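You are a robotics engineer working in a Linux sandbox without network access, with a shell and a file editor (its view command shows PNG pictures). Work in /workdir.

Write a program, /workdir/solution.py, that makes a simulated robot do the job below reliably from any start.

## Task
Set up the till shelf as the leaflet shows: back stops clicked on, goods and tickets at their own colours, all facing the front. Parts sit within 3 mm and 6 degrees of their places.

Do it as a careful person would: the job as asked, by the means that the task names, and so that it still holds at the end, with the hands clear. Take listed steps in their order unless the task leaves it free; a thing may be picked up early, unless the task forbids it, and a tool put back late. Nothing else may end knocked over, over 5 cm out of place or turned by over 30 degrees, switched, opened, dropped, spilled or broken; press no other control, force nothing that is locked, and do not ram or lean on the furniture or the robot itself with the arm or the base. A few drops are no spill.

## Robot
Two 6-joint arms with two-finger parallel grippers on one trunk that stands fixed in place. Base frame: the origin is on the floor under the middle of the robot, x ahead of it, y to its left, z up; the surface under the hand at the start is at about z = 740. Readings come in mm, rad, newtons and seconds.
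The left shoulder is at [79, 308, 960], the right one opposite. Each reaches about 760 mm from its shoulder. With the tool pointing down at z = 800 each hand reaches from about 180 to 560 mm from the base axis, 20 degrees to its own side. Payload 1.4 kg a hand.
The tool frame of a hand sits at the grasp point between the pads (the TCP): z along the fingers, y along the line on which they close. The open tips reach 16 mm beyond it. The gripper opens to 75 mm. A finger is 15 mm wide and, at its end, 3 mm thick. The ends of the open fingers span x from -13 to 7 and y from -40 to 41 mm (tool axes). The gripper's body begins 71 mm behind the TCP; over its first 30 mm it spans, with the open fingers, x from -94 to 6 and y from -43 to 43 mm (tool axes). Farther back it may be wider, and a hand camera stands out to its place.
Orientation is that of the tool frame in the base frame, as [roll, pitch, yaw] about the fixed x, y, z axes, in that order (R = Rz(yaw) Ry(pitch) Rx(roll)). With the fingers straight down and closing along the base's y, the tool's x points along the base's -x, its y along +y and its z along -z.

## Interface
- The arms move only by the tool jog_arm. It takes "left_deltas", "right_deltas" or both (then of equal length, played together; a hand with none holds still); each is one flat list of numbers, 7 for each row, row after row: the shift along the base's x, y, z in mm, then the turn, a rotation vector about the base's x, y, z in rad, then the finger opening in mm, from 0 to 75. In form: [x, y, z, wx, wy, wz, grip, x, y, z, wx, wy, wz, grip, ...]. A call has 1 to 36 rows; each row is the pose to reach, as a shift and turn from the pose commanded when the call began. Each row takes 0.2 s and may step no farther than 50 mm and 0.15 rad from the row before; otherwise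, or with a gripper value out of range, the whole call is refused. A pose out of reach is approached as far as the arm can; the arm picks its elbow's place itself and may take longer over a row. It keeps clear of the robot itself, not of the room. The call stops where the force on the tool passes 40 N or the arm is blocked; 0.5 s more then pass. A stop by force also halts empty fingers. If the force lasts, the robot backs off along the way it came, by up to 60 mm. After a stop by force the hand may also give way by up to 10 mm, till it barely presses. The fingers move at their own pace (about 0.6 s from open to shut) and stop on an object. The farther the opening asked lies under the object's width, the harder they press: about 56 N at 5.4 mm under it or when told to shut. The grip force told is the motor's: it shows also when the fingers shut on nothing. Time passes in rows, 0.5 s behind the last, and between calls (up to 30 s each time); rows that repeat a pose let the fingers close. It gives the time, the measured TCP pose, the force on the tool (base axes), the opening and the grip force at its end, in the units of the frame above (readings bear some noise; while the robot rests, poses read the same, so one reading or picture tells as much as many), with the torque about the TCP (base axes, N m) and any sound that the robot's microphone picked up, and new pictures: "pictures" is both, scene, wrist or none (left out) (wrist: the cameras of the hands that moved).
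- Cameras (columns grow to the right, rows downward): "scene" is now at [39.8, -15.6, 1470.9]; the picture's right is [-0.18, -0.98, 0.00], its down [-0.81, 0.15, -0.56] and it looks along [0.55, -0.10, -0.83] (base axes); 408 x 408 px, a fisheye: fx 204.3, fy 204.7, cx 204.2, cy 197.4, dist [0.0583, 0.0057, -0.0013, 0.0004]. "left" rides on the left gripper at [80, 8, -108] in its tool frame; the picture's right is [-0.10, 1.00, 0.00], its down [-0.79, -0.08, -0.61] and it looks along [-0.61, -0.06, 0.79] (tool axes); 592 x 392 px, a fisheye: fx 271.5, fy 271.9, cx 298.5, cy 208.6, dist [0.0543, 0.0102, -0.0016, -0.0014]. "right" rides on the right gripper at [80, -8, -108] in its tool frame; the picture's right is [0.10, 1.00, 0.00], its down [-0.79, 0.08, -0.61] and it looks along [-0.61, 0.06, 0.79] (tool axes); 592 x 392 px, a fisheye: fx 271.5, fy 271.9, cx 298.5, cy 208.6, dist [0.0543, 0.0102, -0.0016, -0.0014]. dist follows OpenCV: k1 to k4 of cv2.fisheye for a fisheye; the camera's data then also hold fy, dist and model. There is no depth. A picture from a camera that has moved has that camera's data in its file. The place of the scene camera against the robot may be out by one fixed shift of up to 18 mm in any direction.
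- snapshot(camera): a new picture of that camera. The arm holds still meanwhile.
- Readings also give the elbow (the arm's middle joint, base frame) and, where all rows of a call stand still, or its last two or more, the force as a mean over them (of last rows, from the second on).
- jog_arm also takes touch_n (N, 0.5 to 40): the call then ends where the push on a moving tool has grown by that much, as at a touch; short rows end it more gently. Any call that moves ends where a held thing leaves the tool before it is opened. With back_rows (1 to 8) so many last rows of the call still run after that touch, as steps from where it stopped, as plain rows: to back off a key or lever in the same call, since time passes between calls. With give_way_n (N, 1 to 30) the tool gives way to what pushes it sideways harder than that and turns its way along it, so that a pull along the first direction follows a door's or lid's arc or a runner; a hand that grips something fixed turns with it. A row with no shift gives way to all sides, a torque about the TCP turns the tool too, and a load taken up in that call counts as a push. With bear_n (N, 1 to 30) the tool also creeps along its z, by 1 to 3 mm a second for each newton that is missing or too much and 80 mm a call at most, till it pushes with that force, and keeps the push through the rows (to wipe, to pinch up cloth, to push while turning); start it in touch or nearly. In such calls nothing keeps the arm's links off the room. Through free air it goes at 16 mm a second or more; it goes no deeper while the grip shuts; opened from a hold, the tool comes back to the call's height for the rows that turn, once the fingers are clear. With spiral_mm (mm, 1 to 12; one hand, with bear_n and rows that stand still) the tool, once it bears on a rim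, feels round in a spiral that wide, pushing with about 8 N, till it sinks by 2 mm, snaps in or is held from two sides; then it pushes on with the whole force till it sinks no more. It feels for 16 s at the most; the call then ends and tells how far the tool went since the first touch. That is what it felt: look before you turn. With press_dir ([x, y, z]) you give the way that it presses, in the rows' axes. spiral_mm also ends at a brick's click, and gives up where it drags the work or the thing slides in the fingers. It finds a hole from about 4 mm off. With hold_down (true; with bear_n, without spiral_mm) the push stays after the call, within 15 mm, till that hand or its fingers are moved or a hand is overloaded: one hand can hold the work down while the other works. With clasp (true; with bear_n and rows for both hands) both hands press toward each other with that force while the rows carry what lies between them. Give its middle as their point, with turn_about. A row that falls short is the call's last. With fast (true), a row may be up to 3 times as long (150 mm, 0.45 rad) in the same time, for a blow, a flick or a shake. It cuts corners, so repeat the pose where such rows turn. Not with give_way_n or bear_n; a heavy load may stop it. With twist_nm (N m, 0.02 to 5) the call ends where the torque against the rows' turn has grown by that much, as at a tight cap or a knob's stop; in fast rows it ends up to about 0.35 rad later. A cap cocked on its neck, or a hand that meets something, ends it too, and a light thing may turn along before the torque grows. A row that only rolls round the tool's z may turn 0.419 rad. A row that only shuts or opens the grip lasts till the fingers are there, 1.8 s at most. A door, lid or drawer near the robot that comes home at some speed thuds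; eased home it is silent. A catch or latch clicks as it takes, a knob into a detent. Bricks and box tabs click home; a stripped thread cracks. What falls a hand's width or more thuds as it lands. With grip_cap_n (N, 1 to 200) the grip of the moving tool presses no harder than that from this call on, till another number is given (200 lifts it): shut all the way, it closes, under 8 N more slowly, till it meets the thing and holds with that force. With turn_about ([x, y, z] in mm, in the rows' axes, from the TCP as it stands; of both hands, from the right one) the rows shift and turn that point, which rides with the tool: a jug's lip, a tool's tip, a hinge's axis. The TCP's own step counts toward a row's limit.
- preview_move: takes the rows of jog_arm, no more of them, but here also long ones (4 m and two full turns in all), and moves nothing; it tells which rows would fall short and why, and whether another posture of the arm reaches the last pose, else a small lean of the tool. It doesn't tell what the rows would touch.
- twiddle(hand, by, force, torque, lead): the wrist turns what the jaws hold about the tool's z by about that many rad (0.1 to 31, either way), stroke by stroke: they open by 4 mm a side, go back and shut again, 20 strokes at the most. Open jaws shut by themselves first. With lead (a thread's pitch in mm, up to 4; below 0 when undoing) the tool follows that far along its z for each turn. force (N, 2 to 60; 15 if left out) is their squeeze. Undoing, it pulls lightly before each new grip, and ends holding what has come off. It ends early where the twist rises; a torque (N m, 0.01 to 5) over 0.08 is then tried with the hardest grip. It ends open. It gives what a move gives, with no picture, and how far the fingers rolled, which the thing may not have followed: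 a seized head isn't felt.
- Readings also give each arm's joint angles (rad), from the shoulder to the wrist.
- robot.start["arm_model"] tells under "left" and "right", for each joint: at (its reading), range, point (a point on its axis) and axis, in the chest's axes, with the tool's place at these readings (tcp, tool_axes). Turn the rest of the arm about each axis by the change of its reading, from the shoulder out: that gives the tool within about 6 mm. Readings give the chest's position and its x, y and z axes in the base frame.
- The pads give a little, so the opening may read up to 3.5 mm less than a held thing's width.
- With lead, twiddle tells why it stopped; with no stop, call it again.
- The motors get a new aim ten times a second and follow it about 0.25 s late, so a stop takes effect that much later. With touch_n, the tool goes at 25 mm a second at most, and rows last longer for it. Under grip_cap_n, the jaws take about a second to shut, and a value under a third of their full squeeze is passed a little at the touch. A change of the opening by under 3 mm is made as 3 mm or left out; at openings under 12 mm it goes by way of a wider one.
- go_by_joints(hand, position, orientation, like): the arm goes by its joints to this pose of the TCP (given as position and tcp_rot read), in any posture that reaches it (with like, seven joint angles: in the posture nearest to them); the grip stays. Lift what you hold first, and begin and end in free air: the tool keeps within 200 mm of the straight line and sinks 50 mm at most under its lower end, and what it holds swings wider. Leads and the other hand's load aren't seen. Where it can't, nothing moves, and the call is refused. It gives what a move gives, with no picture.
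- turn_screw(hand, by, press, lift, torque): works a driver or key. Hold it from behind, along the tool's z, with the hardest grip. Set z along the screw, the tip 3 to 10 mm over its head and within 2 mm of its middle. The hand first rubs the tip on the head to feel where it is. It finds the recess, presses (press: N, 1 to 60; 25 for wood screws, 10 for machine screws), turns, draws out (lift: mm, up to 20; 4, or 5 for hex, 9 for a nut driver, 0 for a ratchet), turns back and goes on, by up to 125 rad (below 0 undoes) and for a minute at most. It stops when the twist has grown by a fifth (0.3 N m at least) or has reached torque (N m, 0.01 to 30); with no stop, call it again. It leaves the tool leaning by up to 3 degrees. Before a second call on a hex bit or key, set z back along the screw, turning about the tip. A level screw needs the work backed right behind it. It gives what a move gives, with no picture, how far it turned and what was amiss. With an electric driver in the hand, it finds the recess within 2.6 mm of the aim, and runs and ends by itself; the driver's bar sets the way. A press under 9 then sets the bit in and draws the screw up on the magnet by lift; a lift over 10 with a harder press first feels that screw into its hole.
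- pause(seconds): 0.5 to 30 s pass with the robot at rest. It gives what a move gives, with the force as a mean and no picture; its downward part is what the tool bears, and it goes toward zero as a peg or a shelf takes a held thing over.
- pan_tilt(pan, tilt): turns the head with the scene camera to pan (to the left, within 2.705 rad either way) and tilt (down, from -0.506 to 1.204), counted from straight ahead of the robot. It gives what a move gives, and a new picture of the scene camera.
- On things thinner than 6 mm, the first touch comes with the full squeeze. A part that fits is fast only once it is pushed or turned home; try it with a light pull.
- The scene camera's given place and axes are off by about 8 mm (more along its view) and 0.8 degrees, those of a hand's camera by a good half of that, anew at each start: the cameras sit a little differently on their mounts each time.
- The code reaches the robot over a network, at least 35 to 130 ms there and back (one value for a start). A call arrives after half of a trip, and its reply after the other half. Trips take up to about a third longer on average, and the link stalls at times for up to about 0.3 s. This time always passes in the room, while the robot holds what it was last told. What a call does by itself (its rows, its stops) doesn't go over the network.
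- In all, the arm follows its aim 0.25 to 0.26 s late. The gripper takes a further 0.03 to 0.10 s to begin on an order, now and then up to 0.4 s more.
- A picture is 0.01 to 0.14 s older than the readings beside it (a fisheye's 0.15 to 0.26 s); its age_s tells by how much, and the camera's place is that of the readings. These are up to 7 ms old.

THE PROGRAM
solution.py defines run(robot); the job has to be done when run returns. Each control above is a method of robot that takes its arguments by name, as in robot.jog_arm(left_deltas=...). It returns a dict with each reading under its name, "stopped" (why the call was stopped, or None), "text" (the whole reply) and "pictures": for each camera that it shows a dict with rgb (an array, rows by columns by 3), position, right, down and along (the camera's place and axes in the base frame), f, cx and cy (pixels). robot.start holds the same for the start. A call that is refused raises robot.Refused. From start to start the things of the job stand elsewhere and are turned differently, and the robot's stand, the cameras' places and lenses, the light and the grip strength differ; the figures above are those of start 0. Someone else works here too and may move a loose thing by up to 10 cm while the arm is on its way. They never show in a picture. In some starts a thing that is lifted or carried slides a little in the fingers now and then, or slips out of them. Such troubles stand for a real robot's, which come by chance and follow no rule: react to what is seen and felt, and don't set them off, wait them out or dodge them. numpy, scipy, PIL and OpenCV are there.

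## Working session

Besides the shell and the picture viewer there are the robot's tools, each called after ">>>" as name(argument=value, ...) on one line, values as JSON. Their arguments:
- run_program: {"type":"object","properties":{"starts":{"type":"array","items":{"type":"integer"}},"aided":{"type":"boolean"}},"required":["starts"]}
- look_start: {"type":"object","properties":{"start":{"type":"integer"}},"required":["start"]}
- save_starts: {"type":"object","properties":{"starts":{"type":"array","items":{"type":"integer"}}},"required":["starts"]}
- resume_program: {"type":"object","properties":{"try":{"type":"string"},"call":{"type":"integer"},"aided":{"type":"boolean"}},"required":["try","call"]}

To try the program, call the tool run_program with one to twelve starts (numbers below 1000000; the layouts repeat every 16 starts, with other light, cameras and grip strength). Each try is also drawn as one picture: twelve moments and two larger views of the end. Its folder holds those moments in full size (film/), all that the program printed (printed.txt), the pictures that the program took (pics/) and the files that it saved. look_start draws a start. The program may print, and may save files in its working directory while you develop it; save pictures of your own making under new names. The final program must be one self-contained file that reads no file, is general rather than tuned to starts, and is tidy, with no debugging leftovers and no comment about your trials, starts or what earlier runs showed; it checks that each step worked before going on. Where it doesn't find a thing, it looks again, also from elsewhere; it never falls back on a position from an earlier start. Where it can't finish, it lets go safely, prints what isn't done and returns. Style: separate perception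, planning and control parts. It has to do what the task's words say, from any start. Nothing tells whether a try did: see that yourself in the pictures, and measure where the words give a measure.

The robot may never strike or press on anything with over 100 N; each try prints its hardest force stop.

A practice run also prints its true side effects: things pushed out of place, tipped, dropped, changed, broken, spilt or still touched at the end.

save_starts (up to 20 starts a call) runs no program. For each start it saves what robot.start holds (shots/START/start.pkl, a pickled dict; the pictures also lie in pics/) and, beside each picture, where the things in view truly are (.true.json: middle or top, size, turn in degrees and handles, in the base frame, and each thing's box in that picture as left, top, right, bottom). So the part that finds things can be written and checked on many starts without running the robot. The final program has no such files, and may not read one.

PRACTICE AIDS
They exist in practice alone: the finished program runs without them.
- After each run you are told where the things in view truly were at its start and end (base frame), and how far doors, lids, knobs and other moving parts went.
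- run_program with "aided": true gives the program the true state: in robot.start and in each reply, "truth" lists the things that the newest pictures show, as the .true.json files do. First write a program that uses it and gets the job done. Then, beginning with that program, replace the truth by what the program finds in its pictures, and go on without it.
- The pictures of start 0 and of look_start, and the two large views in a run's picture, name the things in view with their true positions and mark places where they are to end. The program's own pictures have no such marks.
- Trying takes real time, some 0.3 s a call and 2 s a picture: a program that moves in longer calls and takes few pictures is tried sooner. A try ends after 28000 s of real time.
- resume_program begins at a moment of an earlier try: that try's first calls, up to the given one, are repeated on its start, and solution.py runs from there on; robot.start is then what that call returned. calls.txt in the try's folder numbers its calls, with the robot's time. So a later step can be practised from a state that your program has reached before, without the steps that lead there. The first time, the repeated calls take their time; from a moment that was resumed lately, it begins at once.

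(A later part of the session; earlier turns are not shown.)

```bash
cd /workdir; cat src/a_geometry.py src/b_models.py src/b_models2.py
```

```text
"""Sets up the till shelf: dividers, back stops, two rows of goods, price tickets.

Units are mm, rad, N and s. A pose is a 4 x 4 matrix. The parts of this file are
geometry, models of the things, perception, planning, control and the job itself.
"""
import functools
import itertools

import cv2
import numpy as np
from scipy.spatial import ConvexHull
from scipy.spatial.transform import Rotation

DEG = np.pi / 180
UP = np.array([0.0, 0.0, 1.0])


# ======================================================================================
# Geometry
# ======================================================================================

def turn(vector):
    return Rotation.from_rotvec(np.asarray(vector, float)).as_matrix()


def turn_vector(matrix):
    return Rotation.from_matrix(matrix[:3, :3]).as_rotvec()


def pose(position=(0, 0, 0), rotation=None):
    result = np.eye(4)
    result[:3, 3] = position
    if rotation is not None:
        result[:3, :3] = rotation
    return result


def upright(x, y, z, yaw=0.0):
    return pose((x, y, z), turn((0, 0, yaw)))


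def inverse(frame):
    return pose(-frame[:3, :3].T @ frame[:3, 3], frame[:3, :3].T)


def apply(frame, points):
    return np.asarray(points, float) @ frame[:3, :3].T + frame[:3, 3]


def shifted(frame, shift):
    return pose(frame[:3, 3] + shift, frame[:3, :3])


def nudged(frame, twist):
    """The frame shifted by twist[:3] and turned about its origin by twist[3:], in outer axes."""
    return pose(frame[:3, 3] + twist[:3], turn(twist[3:]) @ frame[:3, :3])


def difference(frame, reference):
    """The twist that nudges the reference onto the frame."""
    return np.r_[frame[:3, 3] - reference[:3, 3], turn_vector(frame[:3, :3] @ reference[:3, :3].T)]


def distance_between(frame, reference):
    """The way from one pose to another in mm, where a turn counts as its arc at 300 mm."""
    twist = difference(frame, reference)
    return max(norm(twist[:3]), 300 * norm(twist[3:]))


def yaw_of(frame):
    return np.arctan2(frame[1, 0] - frame[0, 1], frame[0, 0] + frame[1, 1])


def lean_of(frame):
    return np.arccos(np.clip(frame[2, 2], -1, 1))


def norm(vector):
    return float(np.linalg.norm(vector))


def unit(vectors):
    return vectors / np.maximum(np.linalg.norm(vectors, axis=-1, keepdims=True), 1e-12)


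class Solid:
    """A convex solid of one colour. Its outline is used for fitting if it is traced."""

    def __init__(self, points, colour, traced=True):
        self.points, self.colour, self.traced = np.asarray(points, float), colour, traced
        hull = ConvexHull(self.points)
        scaled = hull.equations * [1, 1, 1, 0.02]
        face = np.argmax(np.abs(scaled[:, None] - scaled[None]).max(2) < 1e-4, 1)
        firsts, face = np.unique(face, return_inverse=True)
        self.normals, self.offsets = hull.equations[firsts, :3], hull.equations[firsts, 3]
        self.edges = np.array([(*np.delete(hull.simplices[i], k), face[i], face[j])
                               for i, row in enumerate(hull.neighbors) for k, j in enumerate(row)
                               if face[i] < face[j]])
        self.low, self.high = self.points.min(0), self.points.max(0)


class Model:
    """A rigid thing made of convex solids."""

    def __init__(self, solids):
        self.solids = solids
        self.low = np.array([s.low for s in solids])
        self.high = np.array([s.high for s in solids])
        self.colours = np.array([s.colour for s in solids])
        self.points = np.vstack([s.points for s in solids])
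        self.normals = np.vstack([s.normals for s in solids])
        self.offsets = np.concatenate([s.offsets for s in solids])
        first_point = np.cumsum([0] + [len(s.points) for s in solids])
        self.first_face = np.cumsum([0] + [len(s.offsets) for s in solids])
        self.edges = np.vstack([np.c_[s.edges[:, :2] + first_point[i], s.edges[:, 2:] + self.first_face[i],
                                      np.full(len(s.edges), i)] for i, s in enumerate(solids)])
        self.edges = self.edges[np.array([s.traced for s in solids])[self.edges[:, 4]]]
        self.sharp = np.sum(self.normals[self.edges[:, 2]] * self.normals[self.edges[:, 3]], 1) < np.cos(35 * DEG)
        self.centre = (self.low.min(0) + self.high.max(0)) / 2
        self.radius = np.linalg.norm(self.points - self.centre, axis=1).max()

    def cast(self, origin, rays):
        """For each ray from the origin: how far it runs, and the solid that it meets."""
        depth, solid = np.full(len(rays), np.inf), np.full(len(rays), -1)
        to_centre = self.centre - origin
        near = np.flatnonzero(to_centre @ to_centre - np.maximum(rays @ to_centre, 0) ** 2 < self.radius ** 2)
        if not len(near):
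            return depth, solid
        slope = (1 / np.where(np.abs(rays[near]) < 1e-9, 1e-9, rays[near])).astype(np.float32).T[:, None, :]
        a = (self.low - 0.01 - origin).astype(np.float32).T[:, :, None] * slope
        b = (self.high + 0.01 - origin).astype(np.float32).T[:, :, None] * slope
        boxed = np.maximum(np.minimum(a, b).max(0), 0) < np.maximum(a, b).min(0)
        for i in np.flatnonzero(boxed.any(1)):
            chosen, body = near[boxed[i]], self.solids[i]
            rate = rays[chosen] @ body.normals.T
            reach = -(body.normals @ origin + body.offsets) / np.where(np.abs(rate) < 1e-12, 1e-12, rate)
            entry = np.where(rate < 0, reach, -np.inf).max(1)
            hit = (entry > 0) & (entry < np.where(rate >= 0, reach, np.inf).min(1)) & (entry < depth[chosen])
            depth[chosen[hit]], solid[chosen[hit]] = entry[hit], i
        return depth, solid

    def distance(self, points):
        """How far each point is from the model; below zero inside it."""
        outside = np.maximum(np.maximum(self.low[:, None] - points, points - self.high[:, None]), 0)
        by_planes = np.maximum.reduceat(points @ self.normals.T + self.offsets, self.first_face[:-1], axis=1).T
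        by_boxes = np.linalg.norm(outside, axis=2)
        return np.where(by_planes > 0, np.maximum(by_planes, by_boxes), by_planes).min(0)


def skin(model, spacing=7.0):
    """Points along all edges of a model, as balls without a radius."""
    points = np.vstack([np.linspace(a, b, int(norm(b - a) / spacing) + 2)
                        for solid in model.solids for a, b in solid.points[solid.edges[:, :2]]])
    points = points[np.unique(np.rint(1.5 * points / spacing), axis=0, return_index=True)[1]]
    return np.c_[points, np.zeros(len(points))]


def grid(*axes):
    return np.stack(np.meshgrid(*axes, indexing='ij'), -1).reshape(-1, len(axes))


def block(x, y, z):
    return list(itertools.product(x, y, z))


def ring(half_x, half_y, z, count=28):
    angles = np.arange(count) * 2 * np.pi / count
    return list(np.c_[half_x * np.cos(angles), half_y * np.sin(angles), np.full(count, z)])


def front_arc(half_x, half_y, half_angle, heights, count=11):
    angles = np.linspace(-half_angle, half_angle, count)
    return [(-half_x * np.cos(a), half_y * np.sin(a), z) for z in heights for a in angles]
# ======================================================================================
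# Models of the things. Each has its origin under its middle and its front toward -x.
# ======================================================================================

WHITE, DARK, PINK, BLUE, GREEN, ORANGE, WOOD = range(7)
UNKNOWN, MASKED = -1, -2
COLOUR_NAMES = {PINK: 'pink', BLUE: 'blue', GREEN: 'green'}

DESK_Z = 740.0
FLOOR_Z = 23.8
COMB_X, COMB_TOP_Z = 74.8, 37.7
LIP_X, LIP_TOP_Z = 84.4, 41.9
WALL_Y, WALL_TOP_Z = 103.3, 68.8
POCKET_X, POCKET_FLOOR_Z, POCKET_TOP_Z = -92.3, 8.0, 19.9
PEG_HEIGHT = 10.0
LANE_Y = {PINK: 76.9, BLUE: 7.0, GREEN: -69.9}
PEG_X = {PINK: 41.8, BLUE: 13.8, GREEN: 17.7}
DIVIDER_Y = (49.0, -35.0)
RACK_Z = 8.0
DIVIDER_RACK_Y = (157.0, 203.0)
TICKET_RACK_X, TICKET_RACK_Y = (-75.0, -15.0, 45.0), 275.0
STOP_FRONT_X, STOP_SOCKET_X = -11.5, 1.3


def shelf_model():
    solids = [Solid(block((-86.7, 86.7), (-106.6, 106.6), (2.3, FLOOR_Z)), WHITE),
              Solid(block((-97.9, -86.7), (-106.6, 106.6), (2.3, POCKET_FLOOR_Z)), ORANGE)]
    for side in (-1, 1):
        comb = (side * COMB_X, side * LIP_X)
        solids += [Solid(block((-86.7, 86.7), (side * WALL_Y, side * 106.6), (FLOOR_Z, WALL_TOP_Z)), WHITE),
                   Solid(block((side * LIP_X, side * 86.7), (-WALL_Y, WALL_Y), (FLOOR_Z, LIP_TOP_Z)), WHITE)]
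        solids += [Solid(block(comb, (y - 5.15, y + 5.15), (FLOOR_Z, 33.5))
                         + block(comb, (y - 3.4, y + 3.4), (COMB_TOP_Z,)), WHITE) for y in 14.0 * np.arange(-7, 8)]
    for colour, stripe in ((PINK, (49.5, 102.3)), (BLUE, (-33.2, 46.9)), (GREEN, (-102.3, -35.8))):
        x, y = PEG_X[colour], LANE_Y[colour]
        solids += [Solid(block((-COMB_X, COMB_X), stripe, (FLOOR_Z - 1, FLOOR_Z + 0.1)), colour),
                   Solid(block((x - 6, x + 6), (y - 6, y + 6), (FLOOR_Z, FLOOR_Z + PEG_HEIGHT)), DARK)]
        for side in (-1, 1):
            outer, length = POCKET_X + side * 5.6, (y - 28, y + 28)
            solids += [Solid(block((outer, POCKET_X + side * 2.0), length, (POCKET_FLOOR_Z, 15.3))
                             + block((outer, POCKET_X + side * 3.5), length, (POCKET_TOP_Z,)), ORANGE),
                       Solid(block((POCKET_X - 3.5, POCKET_X + 3.5), (y + side * 25.4, y + side * 28),
                                   (POCKET_FLOOR_Z, POCKET_TOP_Z - 0.05)), ORANGE)]
    return Model(solids)


def racks_model():
    """The two wooden racks beside the shelf, in the shelf's frame."""
    shapes = [block((-95, 95), (141, 219), (0, RACK_Z)), block((-95, 58), (242, 308), (0, RACK_Z))]
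    shapes += [block((-89.5, 89.5), (y - 7, y + 7), (RACK_Z, 28)) for y in DIVIDER_RACK_Y]
    shapes += [block((x - 7, x + 7), (244, 306), (RACK_Z, 21)) for x in TICKET_RACK_X]
    return Model([Solid(shape, WOOD, traced=False) for shape in shapes])


def ticket_model(colour):
    return Model([Solid(block((-1.5, 1.5), (-24, 24), (0, 42)), colour),
                  Solid(block((-1.6, 0), (-21.5, 21.5), (12.8, 29.2)), WHITE)])


def bottle_model(colour, body, neck, cap, label):
    """Body and neck are (half depth, half width, top), the cap (radius, top), the label its two heights."""
    return Model([Solid(ring(*body[:2], 0) + ring(*body) + ring(*neck), colour),
                  Solid(ring(cap[0], cap[0], neck[2]) + ring(cap[0], *cap), WHITE),
                  Solid(front_arc(body[0] + 0.3, body[1] + 0.3, 55.2 * DEG, label), WHITE)])


def finger_shapes(opening, padding=0.0):
    """The two fingers in the tool's frame, each as a tip and a root."""
    shapes = []
    for side in (-1, 1):
        tip, kink, root = (block((x0 - padding, x1 + padding),
                                 (side * (opening / 2 - padding), side * (opening / 2 + thick + padding)), (z,))
                           for x0, x1, thick, z in ((-5.4, 6.8, 2.74, 16 + padding), (-25.5, 6.8, 7.43, -10.8),
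                                                    (-56.7, 7.3, 26.6, -58)))
        root[1] = (root[1][0], side * (opening / 2 + 12 + padding), -58)
        shapes += [tip + kink, kink + root]
    return shapes


SHELF, RACKS = shelf_model(), racks_model()
DIVIDER = Model([Solid(block((-83, 83), (-1.5, 1.5), (0, 28.5)) + block((-65.3, 65.3), (-1.5, 1.5), (55,)), DARK)])
BACK_STOP = Model([Solid(block((STOP_FRONT_X, -8.6), (-19.9, 19.9), (0, 68)), ORANGE),
                   Solid(block((-8.6, 11.2), (-10, 10), (0, 29.7)), ORANGE),
                   Solid(block((-8.6, 10.6), (-1.3, 1.3), (29.7,)) + block((-8.6,), (-1.3, 1.3), (51.4,)), ORANGE)])
GOODS = {
    PINK: bottle_model(PINK, (24.9, 24.9, 82.3), (13.9, 13.9, 98.2), (14.05, 121.5), (17.5, 68.2)),
    BLUE: Model([Solid(block((-17.9, 17.9), (-38.4, 38.4), (0, 91.6)), BLUE),
                 Solid(block((16.3, 17.9), (-24.9, 24.9), (91.6, 117.7)), BLUE),
                 Solid(block((-18, -17), (-31, 31), (18.1, 64.4)), WHITE)]),
    GREEN: bottle_model(GREEN, (18.6, 31.1, 85.9), (11.7, 15.6, 102.3), (11.95, 125.5), (15.3, 72.1)),
}
TICKETS = {colour: ticket_model(colour) for colour in LANE_Y}
# ======================================================================================
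# The leaflet: what goes where, in which order, and how each part is handled
# ======================================================================================

class Kind:
    """A kind of part. The fingers close along its y, with a point of their pads at the point where it is held."""

    def __init__(self, name, model, hold, width, opening, release, weight=0.0, yaws=(0,), tilts=(10, 71),
                 pad=(0.7, 0, 8)):
        self.name, self.model, self.skin = name, model, skin(model)
        self.hold, self.pad = np.array(hold, float), np.array(pad, float)
        self.width, self.opening, self.release = width, opening, release
        self.weight, self.yaws, self.tilts = weight, np.array(yaws) * DEG, np.arange(*tilts, 5) * DEG


CAP_YAWS = (0, -12, 12, -24, 24, -36, 36)
DIVIDER_KIND = Kind('divider', DIVIDER, (-22, 0, 41), 3.0, 26, 18, 0.25)
STOP_KIND = Kind('back stop', BACK_STOP, (-10, 0, 61), 39.8, 62, 44, 0.15)
GOODS_KINDS = {
    BLUE: Kind('blue box', GOODS[BLUE], (17.1, 0, 108), 49.8, 72, 62, 0.3),
    GREEN: Kind('green bottle', GOODS[GREEN], (0, 0, 115), 23.9, 54, 40, 1.0, CAP_YAWS),
    PINK: Kind('pink bottle', GOODS[PINK], (0, 0, 111), 28.1, 58, 44, 1.0, CAP_YAWS),
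}
TICKET_KINDS = {colour: Kind(COLOUR_NAMES[colour] + ' ticket', TICKETS[colour], (3.5, 0, 28), 48.0, 64, 54,
                             tilts=(38, 54), pad=(-5.4, 0, 16)) for colour in (BLUE, GREEN, PINK)}


class Gate:
    """A narrow spot on a part's way down: its offset from the place, and the leeway in x, y, roll, pitch and yaw."""

    def __init__(self, offset, leeway):
        self.offset, self.leeway = np.array(offset, float), np.array(leeway) * [1, 1, DEG, DEG, DEG]


class Goal:
    """A place for a part, with the offset from which it is lowered through its gates and the push that seats it."""

    def __init__(self, name, kind, place, hover, gates, push=3.0, clicks=False):
        self.name, self.kind, self.place, self.hover = name, kind, place, np.array(hover, float)
        self.gates, self.push, self.clicks = gates, push, clicks
        self.part = None

    def at(self, offset):
        return self.place @ pose(offset)


def goods_goal(shelf, colour, row):
    """Two goods share the room between the back stop and the comb evenly."""
    kind, depth = GOODS_KINDS[colour], 2 * GOODS[colour].high[0, 0]
    back = PEG_X[colour] - STOP_SOCKET_X + STOP_FRONT_X
    gap = (back + COMB_X - 2 * depth) / 3
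    x = back - gap - depth / 2 - (row == 'front') * (gap + depth)
    outward = {PINK: 1, BLUE: 0, GREEN: -1}[colour]
    gates = [Gate((-5, 2 * outward, 55), (2.5, 1.5 if outward else 0.9, 1.2, 2, 2.5 if outward else 1.5))]
    if outward:
        gates.append(Gate((-4, -0.7 * outward, WALL_TOP_Z - FLOOR_Z), (2.5, 0.8, 1.2, 2, 2.5)))
    if row == 'front':
        gates.append(Gate((0.7, 0, COMB_TOP_Z - FLOOR_Z), (1.0, 2, 1.5, 1, 2.5)))
    gates.append(Gate((0, 0, 0), (0.9, 1.5, 1.5, 1, 2.5)))
    return Goal(f'{row} {kind.name}', kind, shelf @ pose((x, LANE_Y[colour], FLOOR_Z)), (-16, 7 * outward, 76), gates)


def leaflet(shelf):
    """The goals in the order of the leaflet's steps."""
    goals = [Goal(f'{side} divider', DIVIDER_KIND, shelf @ pose((0, y, FLOOR_Z)), (0, 0, 34),
                  [Gate((0, 0, LIP_TOP_Z - FLOOR_Z), (0.7, 0.8, 1.2, 0.8, 0.5))], 4.0)
             for side, y in (('right', DIVIDER_Y[1]), ('left', DIVIDER_Y[0]))]
    goals += [Goal(f'back stop of the {COLOUR_NAMES[colour]} lane', STOP_KIND,
                   shelf @ pose((PEG_X[colour] - STOP_SOCKET_X, LANE_Y[colour], FLOOR_Z)), (0, 0, 68),
                   [Gate((0, 0, PEG_HEIGHT), (0.6, 0.6, 1.2, 1.2, 1.5))], clicks=True)
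              for colour in (GREEN, BLUE, PINK)]
    goals += [goods_goal(shelf, colour, row) for row in ('rear', 'front') for colour in GOODS_KINDS]
    goals += [Goal(kind.name, kind, shelf @ pose((POCKET_X, LANE_Y[colour], POCKET_FLOOR_Z)), (-8, 0, 28),
                   [Gate((0, 0, POCKET_TOP_Z - POCKET_FLOOR_Z), (0.8, 0.7, 1.2, 2, 1.2))], 2.0)
              for colour, kind in TICKET_KINDS.items()]
    return goals


def resting_goal(kind, x, y, yaw):
    """A spot on the desk where a part is set down to be taken anew."""
    return Goal('desk', kind, upright(x, y, DESK_Z, yaw), (0, 0, 22), [Gate((0, 0, 0), (6, 6, 1.2, 1.2, 6))], 2.0)
```

```bash
cd /workdir; cat src/c_vision.py src/c_vision2.py
```

```text
# ======================================================================================
# Perception: pictures, outlines and pose fitting
# ======================================================================================

# Each colour is a line in the plane (log R/G, log B/G), from dull to rich, and a range of
# log brightness against the desk's.
HUES = {
    WHITE: ((-0.04, 0.0), (0.03, 0.02), (-0.45, 3.0)),
    DARK: ((-0.05, 0.06), (0.03, -0.02), (-4.0, -0.6)),
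    PINK: ((0.33, 0.16), (0.85, 0.40), (-1.2, 3.0)),
    BLUE: ((-0.33, 0.27), (-1.10, 0.70), (-1.3, 3.0)),
    GREEN: ((-0.40, -0.27), (-0.95, -0.70), (-1.3, 3.0)),
    ORANGE: ((0.50, -0.38), (1.15, -0.75), (-1.3, 3.0)),
    WOOD: ((0.17, -0.27), (0.29, -0.45), (-1.2, 3.0)),
}
DESK_HUE = np.array([0.21, -0.33])


class Picture:
    """A fisheye picture with, for each pixel, the chance that it shows each colour."""

    def __init__(self, data):
        self.rgb = np.asarray(data['rgb'], np.uint8)
        self.focal = np.array([data['f'], data.get('fy', data['f'])], float)
        self.centre = np.array([data['cx'], data['cy']], float)
        self.bend = np.asarray(data.get('dist', np.zeros(4)), float)
        u, _, v = np.linalg.svd(np.c_[data['right'], data['down'], data['along']])
        self.reported = pose(data['position'], u @ v)
        self.size = np.array(self.rgb.shape[1::-1])
        self.smooth = cv2.GaussianBlur(self.rgb.astype(np.float32), (0, 0), 0.7)
        self._classify()

    def _classify(self):
        logs = np.log(self.smooth + 6)
        light = logs.mean(2)
        hue = np.dstack([logs[..., 0] - logs[..., 1], logs[..., 2] - logs[..., 1]])
        desk = (np.abs(hue - DESK_HUE).max(2) < 0.13) & (light > 4.1)
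        self.level = 4.8
        if desk.sum() > 1500:
            hue -= np.clip(0.7 * (np.median(hue[desk], 0) - DESK_HUE), -0.07, 0.07).astype(np.float32)
            self.level = float(np.percentile(light[desk], 65))
        light -= self.level
        costs = []
        for colour in range(len(HUES)):
            dull, rich, (darkest, lightest) = (np.array(v, np.float32) for v in HUES[colour])
            line, red, blue = rich - dull, hue[..., 0] - dull[0], hue[..., 1] - dull[1]
            along = np.clip((red * line[0] + blue * line[1]) / (line @ line), 0, 1)
            costs.append(((red - along * line[0]) ** 2 + (blue - along * line[1]) ** 2) / 0.09 ** 2
                         + (np.maximum(darkest - light, 0) + np.maximum(light - lightest, 0)) ** 2 / 0.12 ** 2)
        costs = np.array(costs)
        weights = np.exp(-0.5 * np.minimum(costs - costs.min(0), 40))
        self.chance = weights / weights.sum(0)
        self.label = costs.argmin(0)

    def _spread(self, angle):
        square = angle * angle
        return 1 + square * (self.bend[0] + square * (self.bend[1] + square * (self.bend[2] + square * self.bend[3])))

    def project(self, points):
        """Pixels of points that are given in the camera's frame."""
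        side = np.hypot(points[..., 0], points[..., 1]) + 1e-9
        angle = np.minimum(np.arctan2(side, points[..., 2]), 1.7)
        return points[..., :2] * (angle * self._spread(angle) / side)[..., None] * self.focal + self.centre

    def rays(self, pixels):
        flat = (np.asarray(pixels, float) - self.centre) / self.focal
        side = np.linalg.norm(flat, axis=-1) + 1e-12
        angle = side
        for _ in range(7):
            angle = side / self._spread(angle)
        return np.concatenate([flat * (np.sin(angle) / side)[..., None], np.cos(angle)[..., None]], -1)

    def shows(self, pixels, margin=3):
        return (np.all((pixels > margin) & (pixels < self.size - 1 - margin), -1)
                & (np.linalg.norm((pixels - self.centre) / self.focal, axis=-1) < 1.10))

    def chance_at(self, pixels, colours):
        columns, rows = np.moveaxis(np.clip(np.rint(pixels).astype(int), 0, self.size - 1), -1, 0)
        return self.chance[colours, rows, columns]


def cast(things, camera, rays):
    """For rays in the camera's frame: the depth, and the thing, solid and colour that each meets."""
    depth, colour = np.full(len(rays), np.inf), np.full(len(rays), UNKNOWN)
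    owner, solid = np.full(len(rays), -1), np.full(len(rays), -1)
    for i, (model, place) in enumerate(things):
        view = inverse(place) @ camera
        new_depth, new_solid = model.cast(view[:3, 3], rays @ view[:3, :3].T)
        nearer = new_depth < depth
        depth[nearer], owner[nearer], solid[nearer] = new_depth[nearer], i, new_solid[nearer]
        colour[nearer] = model.colours[new_solid[nearer]]
    return depth, owner, solid, colour


class Outline:
    """Points on the visible edges of one of the things, with the colours to both their sides."""

    def __init__(self, picture, camera, things, index, spacing=3.5):
        model, place = things[index]
        view = inverse(camera) @ place
        facing = (model.normals @ inverse(view)[:3, 3] + model.offsets > 0)[model.edges[:, 2:4]]
        edges = model.edges[(facing.sum(1) == 1) | (facing.all(1) & model.sharp)]
        ends = model.points[edges[:, :2]]
        ends_seen = picture.project(apply(view, ends))
        lengths = np.minimum(np.linalg.norm(ends_seen[:, 0] - ends_seen[:, 1], axis=1), 400)
        counts = np.diff(np.rint(np.r_[0, np.cumsum(lengths)] / spacing)).astype(int)
        which = np.repeat(np.arange(len(edges)), counts)
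        share = (np.arange(len(which)) - np.repeat(np.cumsum(counts) - counts, counts) + 0.5) / counts[which]
        self.edge, self.share, self.crowd = edges[which], share, counts[which]
        self.tangent = unit(ends[which, 1] - ends[which, 0])
        self.points = ends[which, 0] + share[:, None] * (ends[which, 1] - ends[which, 0])
        self.keep(picture.shows(picture.project(apply(view, self.points)), 4))

        pixels, normals = self.seen(picture, view)
        probes = pixels + normals * np.array([-1.8, -0.4, 0.4, 1.8])[:, None, None]
        depth, owner, solid, colour = (v.reshape(4, -1) for v in
                                       cast(things, camera, picture.rays(probes.reshape(-1, 2))))
        own = (owner[1:3] == index) & (solid[1:3] == self.edge[:, 4])
        unhidden = depth[1:3].min(0) > np.linalg.norm(apply(view, self.points), axis=1) - 4
        self.before, self.behind = colour[1], colour[2]
        flush = (self.before == self.behind) & ~own.all(0)
        self.clean = (colour[0] == colour[1]) & (colour[2] == colour[3])
        self.keep(own.any(0) & unhidden & ~flush & (colour != MASKED).all(0))

    def keep(self, chosen):
        for name, values in vars(self).items():
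            setattr(self, name, values[chosen])

    def seen(self, picture, view):
        pixels = picture.project(apply(view, self.points))
        along = unit(picture.project(apply(view, self.points + 0.3 * self.tangent)) - pixels)
        return pixels, along[:, ::-1] * [1, -1]

    def agreement(self, picture, pixels, normals, gap=2.0):
        """How well the colours to both sides of the pixels fit, from -1 to 1."""
        score = 0
        for mine, other, side in ((self.before, self.behind, -1), (self.behind, self.before, 1)):
            colours = np.maximum(mine, 0)
            contrast = (picture.chance_at(pixels + side * gap * normals, colours)
                        - picture.chance_at(pixels - side * gap * normals, colours))
            score = score + contrast * np.where(mine < 0, 0, np.where(other < 0, 1, 0.5))
        return score

    def match(self, picture, view, reach):
        """The normals, the pixels where the picture has these edges, and the trust in each."""
        pixels, normals = self.seen(picture, view)
        steps = np.arange(-reach - 1.5, reach + 1.51, 0.5)
        line = pixels + steps[:, None, None] * normals
        along = normals[:, ::-1] * [1, -1]
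        tones = sum(cv2.remap(picture.smooth, (line + side * along).astype(np.float32), None, cv2.INTER_LINEAR,
                              borderMode=cv2.BORDER_REPLICATE) for side in (-1, 0, 1)) / 3
        slope = np.linalg.norm(tones[4:] - tones[:-4], axis=2) / np.exp(picture.level)
        steps, line = steps[3:-3], line[3:-3]
        lower, middle, upper = slope[:-2], slope[1:-1], slope[2:]
        crease = self.before == self.behind
        fitting = np.where(crease, 0.3 * (reach <= 2.5), np.maximum(self.agreement(picture, line, normals), 0))
        trust = fitting * np.clip((middle - 0.04) / 0.12, 0, 1) * ((middle >= lower) & (middle > upper))
        best = np.argmax(trust * np.exp(-0.5 * (steps[:, None] / reach) ** 2) * (0.5 + np.minimum(middle, 0.5)), 0)
        at = (best, np.arange(len(best)))
        fine = 0.25 * (upper[at] - lower[at]) / np.maximum(2 * middle[at] - upper[at] - lower[at], 1e-6)
        found = pixels + (steps[best] + np.clip(fine, -0.25, 0.25))[:, None] * normals
        return normals, found, trust[at] * np.where(self.clean, 1, 0.5)


def pixel_rates(picture, points, normals):
    """How far a pixel moves along its normal for each mm that its point moves, in camera axes."""
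    pixels = picture.project(points)
    return pixels, np.stack([np.sum((picture.project(points + 0.05 * axis) - pixels) * normals, 1) / 0.05
                             for axis in np.eye(3)], 1)
# How far the place of a thing may be off: x, y, z, roll, pitch, yaw.
SPREAD_GUESSED = np.array([8, 8, 0.05, 0.01 * DEG, 0.01 * DEG, 20 * DEG])
SPREAD_STANDING = np.array([2.5, 2.5, 0.05, 0.01 * DEG, 0.01 * DEG, 4 * DEG])
SPREAD_SLOTTED = np.array([0.5, 0.5, 0.2, 0.6 * DEG, 0.3 * DEG, 0.4 * DEG])
SPREAD_FRESH = np.array([1.5, 1.5, 1.5, 2 * DEG, 2 * DEG, 2.5 * DEG])
DESK_AREA = np.array([[240.0, -620.0], [800.0, 800.0]])
SUPPORT_NEEDED, POINTS_NEEDED = 0.4, 22


class Thing:
    """A model at a place. A thing that is fixed has no spread."""

    def __init__(self, name, model, place, spread=None):
        self.name, self.model, self.place, self.spread = name, model, place, spread


class View:
    """Fits a camera and things to one picture. Riders are things that move with the camera."""

    def __init__(self, picture, camera, doubt, things, riders=()):
        self.picture, self.camera, self.riders = picture, camera, list(riders)
        self.things = list(things) + self.riders
        self.expected, self.doubt, self.doubt_left = camera, doubt, doubt
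        self.support, self.count = {}, {}

    def outline(self, thing, spacing=3.5):
        scene = [(other.model, other.place) for other in self.things]
        return Outline(self.picture, self.camera, scene, self.things.index(thing), spacing)

    def coloured_outline(self, thing, spacing):
        outline = self.outline(thing, spacing)
        outline.keep(outline.before != outline.behind)
        return outline

    def traced(self):
        return [thing for thing in self.things if len(thing.model.edges)]

    def shows(self, thing):
        return self.count.get(thing, 0) >= POINTS_NEEDED and self.support[thing] >= SUPPORT_NEEDED

    def lacks(self, thing):
        return self.count.get(thing, 0) >= POINTS_NEEDED and self.support[thing] < SUPPORT_NEEDED

    def move_camera(self, camera):
        for rider in self.riders:
            rider.place = camera @ inverse(self.camera) @ rider.place
        self.camera = camera

    def steer(self, reach):
        """Turns the camera by the shift of the picture, up to reach pixels, that fits best."""
        steps = np.arange(-reach, reach + 1, 3.0)
        shifts, scores, seen = grid(steps, steps), 0, [np.empty((0, 2))]
        for thing in self.traced():
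            if thing not in self.riders:
                outline = self.coloured_outline(thing, 7)
                pixels, normals = outline.seen(self.picture, inverse(self.camera) @ thing.place)
                scores = scores + outline.agreement(self.picture, pixels + shifts[:, None], normals, 3.5).sum(1)
                seen.append(pixels)
        pixels = np.vstack(seen)
        if len(pixels) > 10:
            shift = shifts[np.argmax(scores * (1 - 0.15 * np.sum(shifts ** 2, 1) / reach ** 2))]
            correction = Rotation.align_vectors(self.picture.rays(pixels), self.picture.rays(pixels + shift))[0]
            self.move_camera(self.camera @ pose(rotation=correction.as_matrix()))

    def try_places(self, thing, places, shifts):
        """Puts the thing at the best of these places, each with each shift, and gives the score."""
        best, best_place = -np.inf, thing.place
        to_camera = inverse(self.camera)
        pixel = norm(apply(places[0], thing.model.centre) - self.camera[:3, 3]) / self.picture.focal[0]
        for thing.place in places:
            outline = self.coloured_outline(thing, 2 if pixel > 2 else 4)
            _, normals = outline.seen(self.picture, to_camera @ thing.place)
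            pixels = self.picture.project(apply(to_camera, apply(thing.place, outline.points) + shifts[:, None]))
            scores = outline.agreement(self.picture, pixels, normals, 1.5 if pixel > 2 else 2.5).sum(1)
            scores = scores / (len(normals) + 12)
            if scores.max() > best:
                best, best_place = scores.max(), shifted(thing.place, shifts[scores.argmax()])
        thing.place = best_place
        return best

    def try_standing(self, thing, spot, radius, yaws):
        steps = np.linspace(-radius, radius, 11)
        return self.try_places(thing, [upright(*spot, DESK_Z, yaw) for yaw in yaws], grid(steps, steps, [0]))

    def place_roughly(self, thing, radius, yaws):
        """Moves a standing thing to the best fit near its place, if there is a fair one."""
        place = thing.place
        if self.try_standing(thing, place[:2, 3], radius, yaws) < 0.3:
            thing.place = place

    def likely_spots(self, thing, count=4):
        """Free spots on the desk where the picture has the thing's colour."""
        spots = grid(*(np.arange(low, high, 8.0) for low, high in DESK_AREA.T))
        for other in self.things:
            if other is not thing and other not in self.riders:
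                inside = apply(inverse(other.place), np.c_[spots, np.full(len(spots), DESK_Z + 10)])
                near = np.flatnonzero(np.linalg.norm(inside - other.model.centre, axis=1) < other.model.radius + 20)
                spots = np.delete(spots, near[other.model.distance(inside[near]) < 14], 0)
        half = thing.model.high[0] - thing.model.low[0]
        core = grid([-0.2 * half[0], 0.2 * half[0]], [-0.22 * half[1], 0.22 * half[1]],
                    np.linspace(0.1, 0.92, 5) * half[2])
        pixels = self.picture.project(apply(inverse(self.camera), np.c_[spots, np.full(len(spots), DESK_Z)][:, None]
                                            + core))
        inside = self.picture.shows(pixels, 0)
        own, white = ((self.picture.chance_at(pixels, colour) * inside).mean(1)
                      for colour in (thing.model.colours[0], WHITE))
        scores = own + 0.7 * np.minimum(white, own) * (WHITE in thing.model.colours)
        found = []
        while len(found) < count and scores.max() > 0.25:
            found.append(spots[scores.argmax()])
            scores[np.linalg.norm(spots - found[-1], axis=1) < 35] = 0
        return found

    def find_standing(self, thing, yaws, near=None):
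        """Searches the desk, or its part near a point, for a thing, and gives the score."""
        best, best_place = 0.0, thing.place
        for spot in self.likely_spots(thing):
            if near is None or norm(spot - near[:2]) < 160:
                score = self.try_standing(thing, spot, 20, yaws)
                if score > best:
                    best, best_place = score, thing.place
        thing.place = best_place
        return best

    def refine(self, reaches):
        """Fits the camera and all places at once. What the picture does not bear out stays where it was."""
        frame = lambda thing: self.camera if thing in self.riders else np.eye(4)
        before = {thing: inverse(frame(thing)) @ thing.place for thing in self.traced()}
        for index, reach in enumerate(reaches):
            if index in (0, len(reaches) // 2):
                outlines = {thing: self.outline(thing) for thing in before}
                outlines = {thing: outline for thing, outline in outlines.items() if len(outline.points) > 3}
            matches = {thing: outline.match(self.picture, inverse(self.camera) @ thing.place, reach)
                       for thing, outline in outlines.items()}
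            for _ in range(2):
                misses = self._step(outlines, matches, {thing: frame(thing) @ before[thing] for thing in before},
                                    max(0.5, reach / 3))
        self.support, self.count = {}, {}
        for thing, outline in outlines.items():
            coloured = (outline.before != outline.behind) & outline.clean
            self.count[thing] = int(coloured.sum())
            self.support[thing] = float(np.sum((np.abs(misses[thing]) < 1) * np.minimum(2 * matches[thing][2], 1)
                                               * coloured) / max(coloured.sum(), 1))
            if not self.shows(thing):
                thing.place = frame(thing) @ before[thing]

    def _step(self, outlines, matches, priors, softness):
        free = [thing for thing in outlines if thing.spread is not None]
        columns = {thing: np.arange(6) + 6 * (i + 1) for i, thing in enumerate(free)}
        normal, pull, misses = np.zeros((6 * len(free) + 6,) * 2), np.zeros(6 * len(free) + 6), {}
        normal[:6, :6] = np.linalg.inv(self.doubt)
        pull[:6] = normal[:6, :6] @ difference(self.expected, self.camera)
        for thing in free:
            normal[columns[thing], columns[thing]] = thing.spread ** -2
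            pull[columns[thing]] = difference(priors[thing], thing.place) / thing.spread ** 2
        for thing, outline in outlines.items():
            normals, found, trust = matches[thing]
            points = apply(thing.place, outline.points)
            pixels, rates = pixel_rates(self.picture, apply(inverse(self.camera), points), normals)
            rates = rates @ self.camera[:3, :3].T
            misses[thing] = np.sum((found - pixels) * normals, 1)
            weights = trust / (1 + (misses[thing] / softness) ** 2) / (1 + outline.crowd / 15) / softness
            slopes = -np.c_[rates, np.cross(points - self.camera[:3, 3], rates)] * (thing not in self.riders)
            used = np.arange(6)
            if thing in columns:
                slopes = np.c_[slopes, rates, np.cross(points - thing.place[:3, 3], rates)]
                used = np.r_[used, columns[thing]]
            normal[np.ix_(used, used)] += slopes.T @ (slopes * weights[:, None])
            pull[used] += slopes.T @ (weights * misses[thing])
        covariance = np.linalg.inv(normal)
        change = covariance @ pull
        for thing in free:
            thing.place = nudged(thing.place, change[columns[thing]])
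        self.move_camera(nudged(self.camera, change[:6]))
        self.doubt_left = covariance[:6, :6]
        return misses


def find_shelf(picture):
    """The rough place of the shelf, by its three stripes, and how well they fit."""
    points = np.vstack([grid(np.linspace(-62, 62, 5), [y - 16, y + 16], [FLOOR_Z]) for y in LANE_Y.values()])
    colours = np.repeat(list(LANE_Y), 10)
    spots = grid(*(np.arange(low, high, 8.0) for low, high in DESK_AREA.T), [DESK_Z])
    best, best_place = 0.0, None
    for yaw in np.arange(-40, 41, 10) * DEG:
        seen = apply(inverse(picture.reported), spots[:, None] + points @ turn((0, 0, yaw)).T)
        scores = picture.chance_at(picture.project(seen), colours).mean(1)
        if scores.max() > best:
            best, best_place = scores.max(), upright(*spots[scores > scores.max() - 0.04].mean(0), yaw)
    return best_place, best


def nominal_mount(side):
    """The hand camera's pose in the tool's frame, and its doubt."""
    sign = 1 if side == 'left' else -1
    u, _, v = np.linalg.svd(np.c_[[-0.10 * sign, 1, 0], [-0.79, -0.08 * sign, -0.61], [-0.61, -0.06 * sign, 0.79]])
    doubt = np.eye(6) * (0.45 * DEG) ** 2
    doubt[:3, :3] = u @ v @ np.diag([3.0, 3.0, 7.0]) ** 2 @ (u @ v).T
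    return pose((80, 8 * sign, -108), u @ v), doubt


def measure_mount(picture, side, opening):
    """The hand camera's true pose in the tool's frame, from the outlines of the fingers."""
    fingers = Thing('fingers', Model([Solid(shape, DARK) for shape in finger_shapes(opening)]), pose())
    body = Thing('hand', Model([Solid(block((-94, 12), (-75, 75), (-110, -50)), MASKED, traced=False)]), pose())
    view = View(picture, *nominal_mount(side), [fingers, body])
    view.refine((22, 16, 12, 8))
    view.refine((6, 4, 3, 2, 1.5, 1.5))
    return view.camera
```

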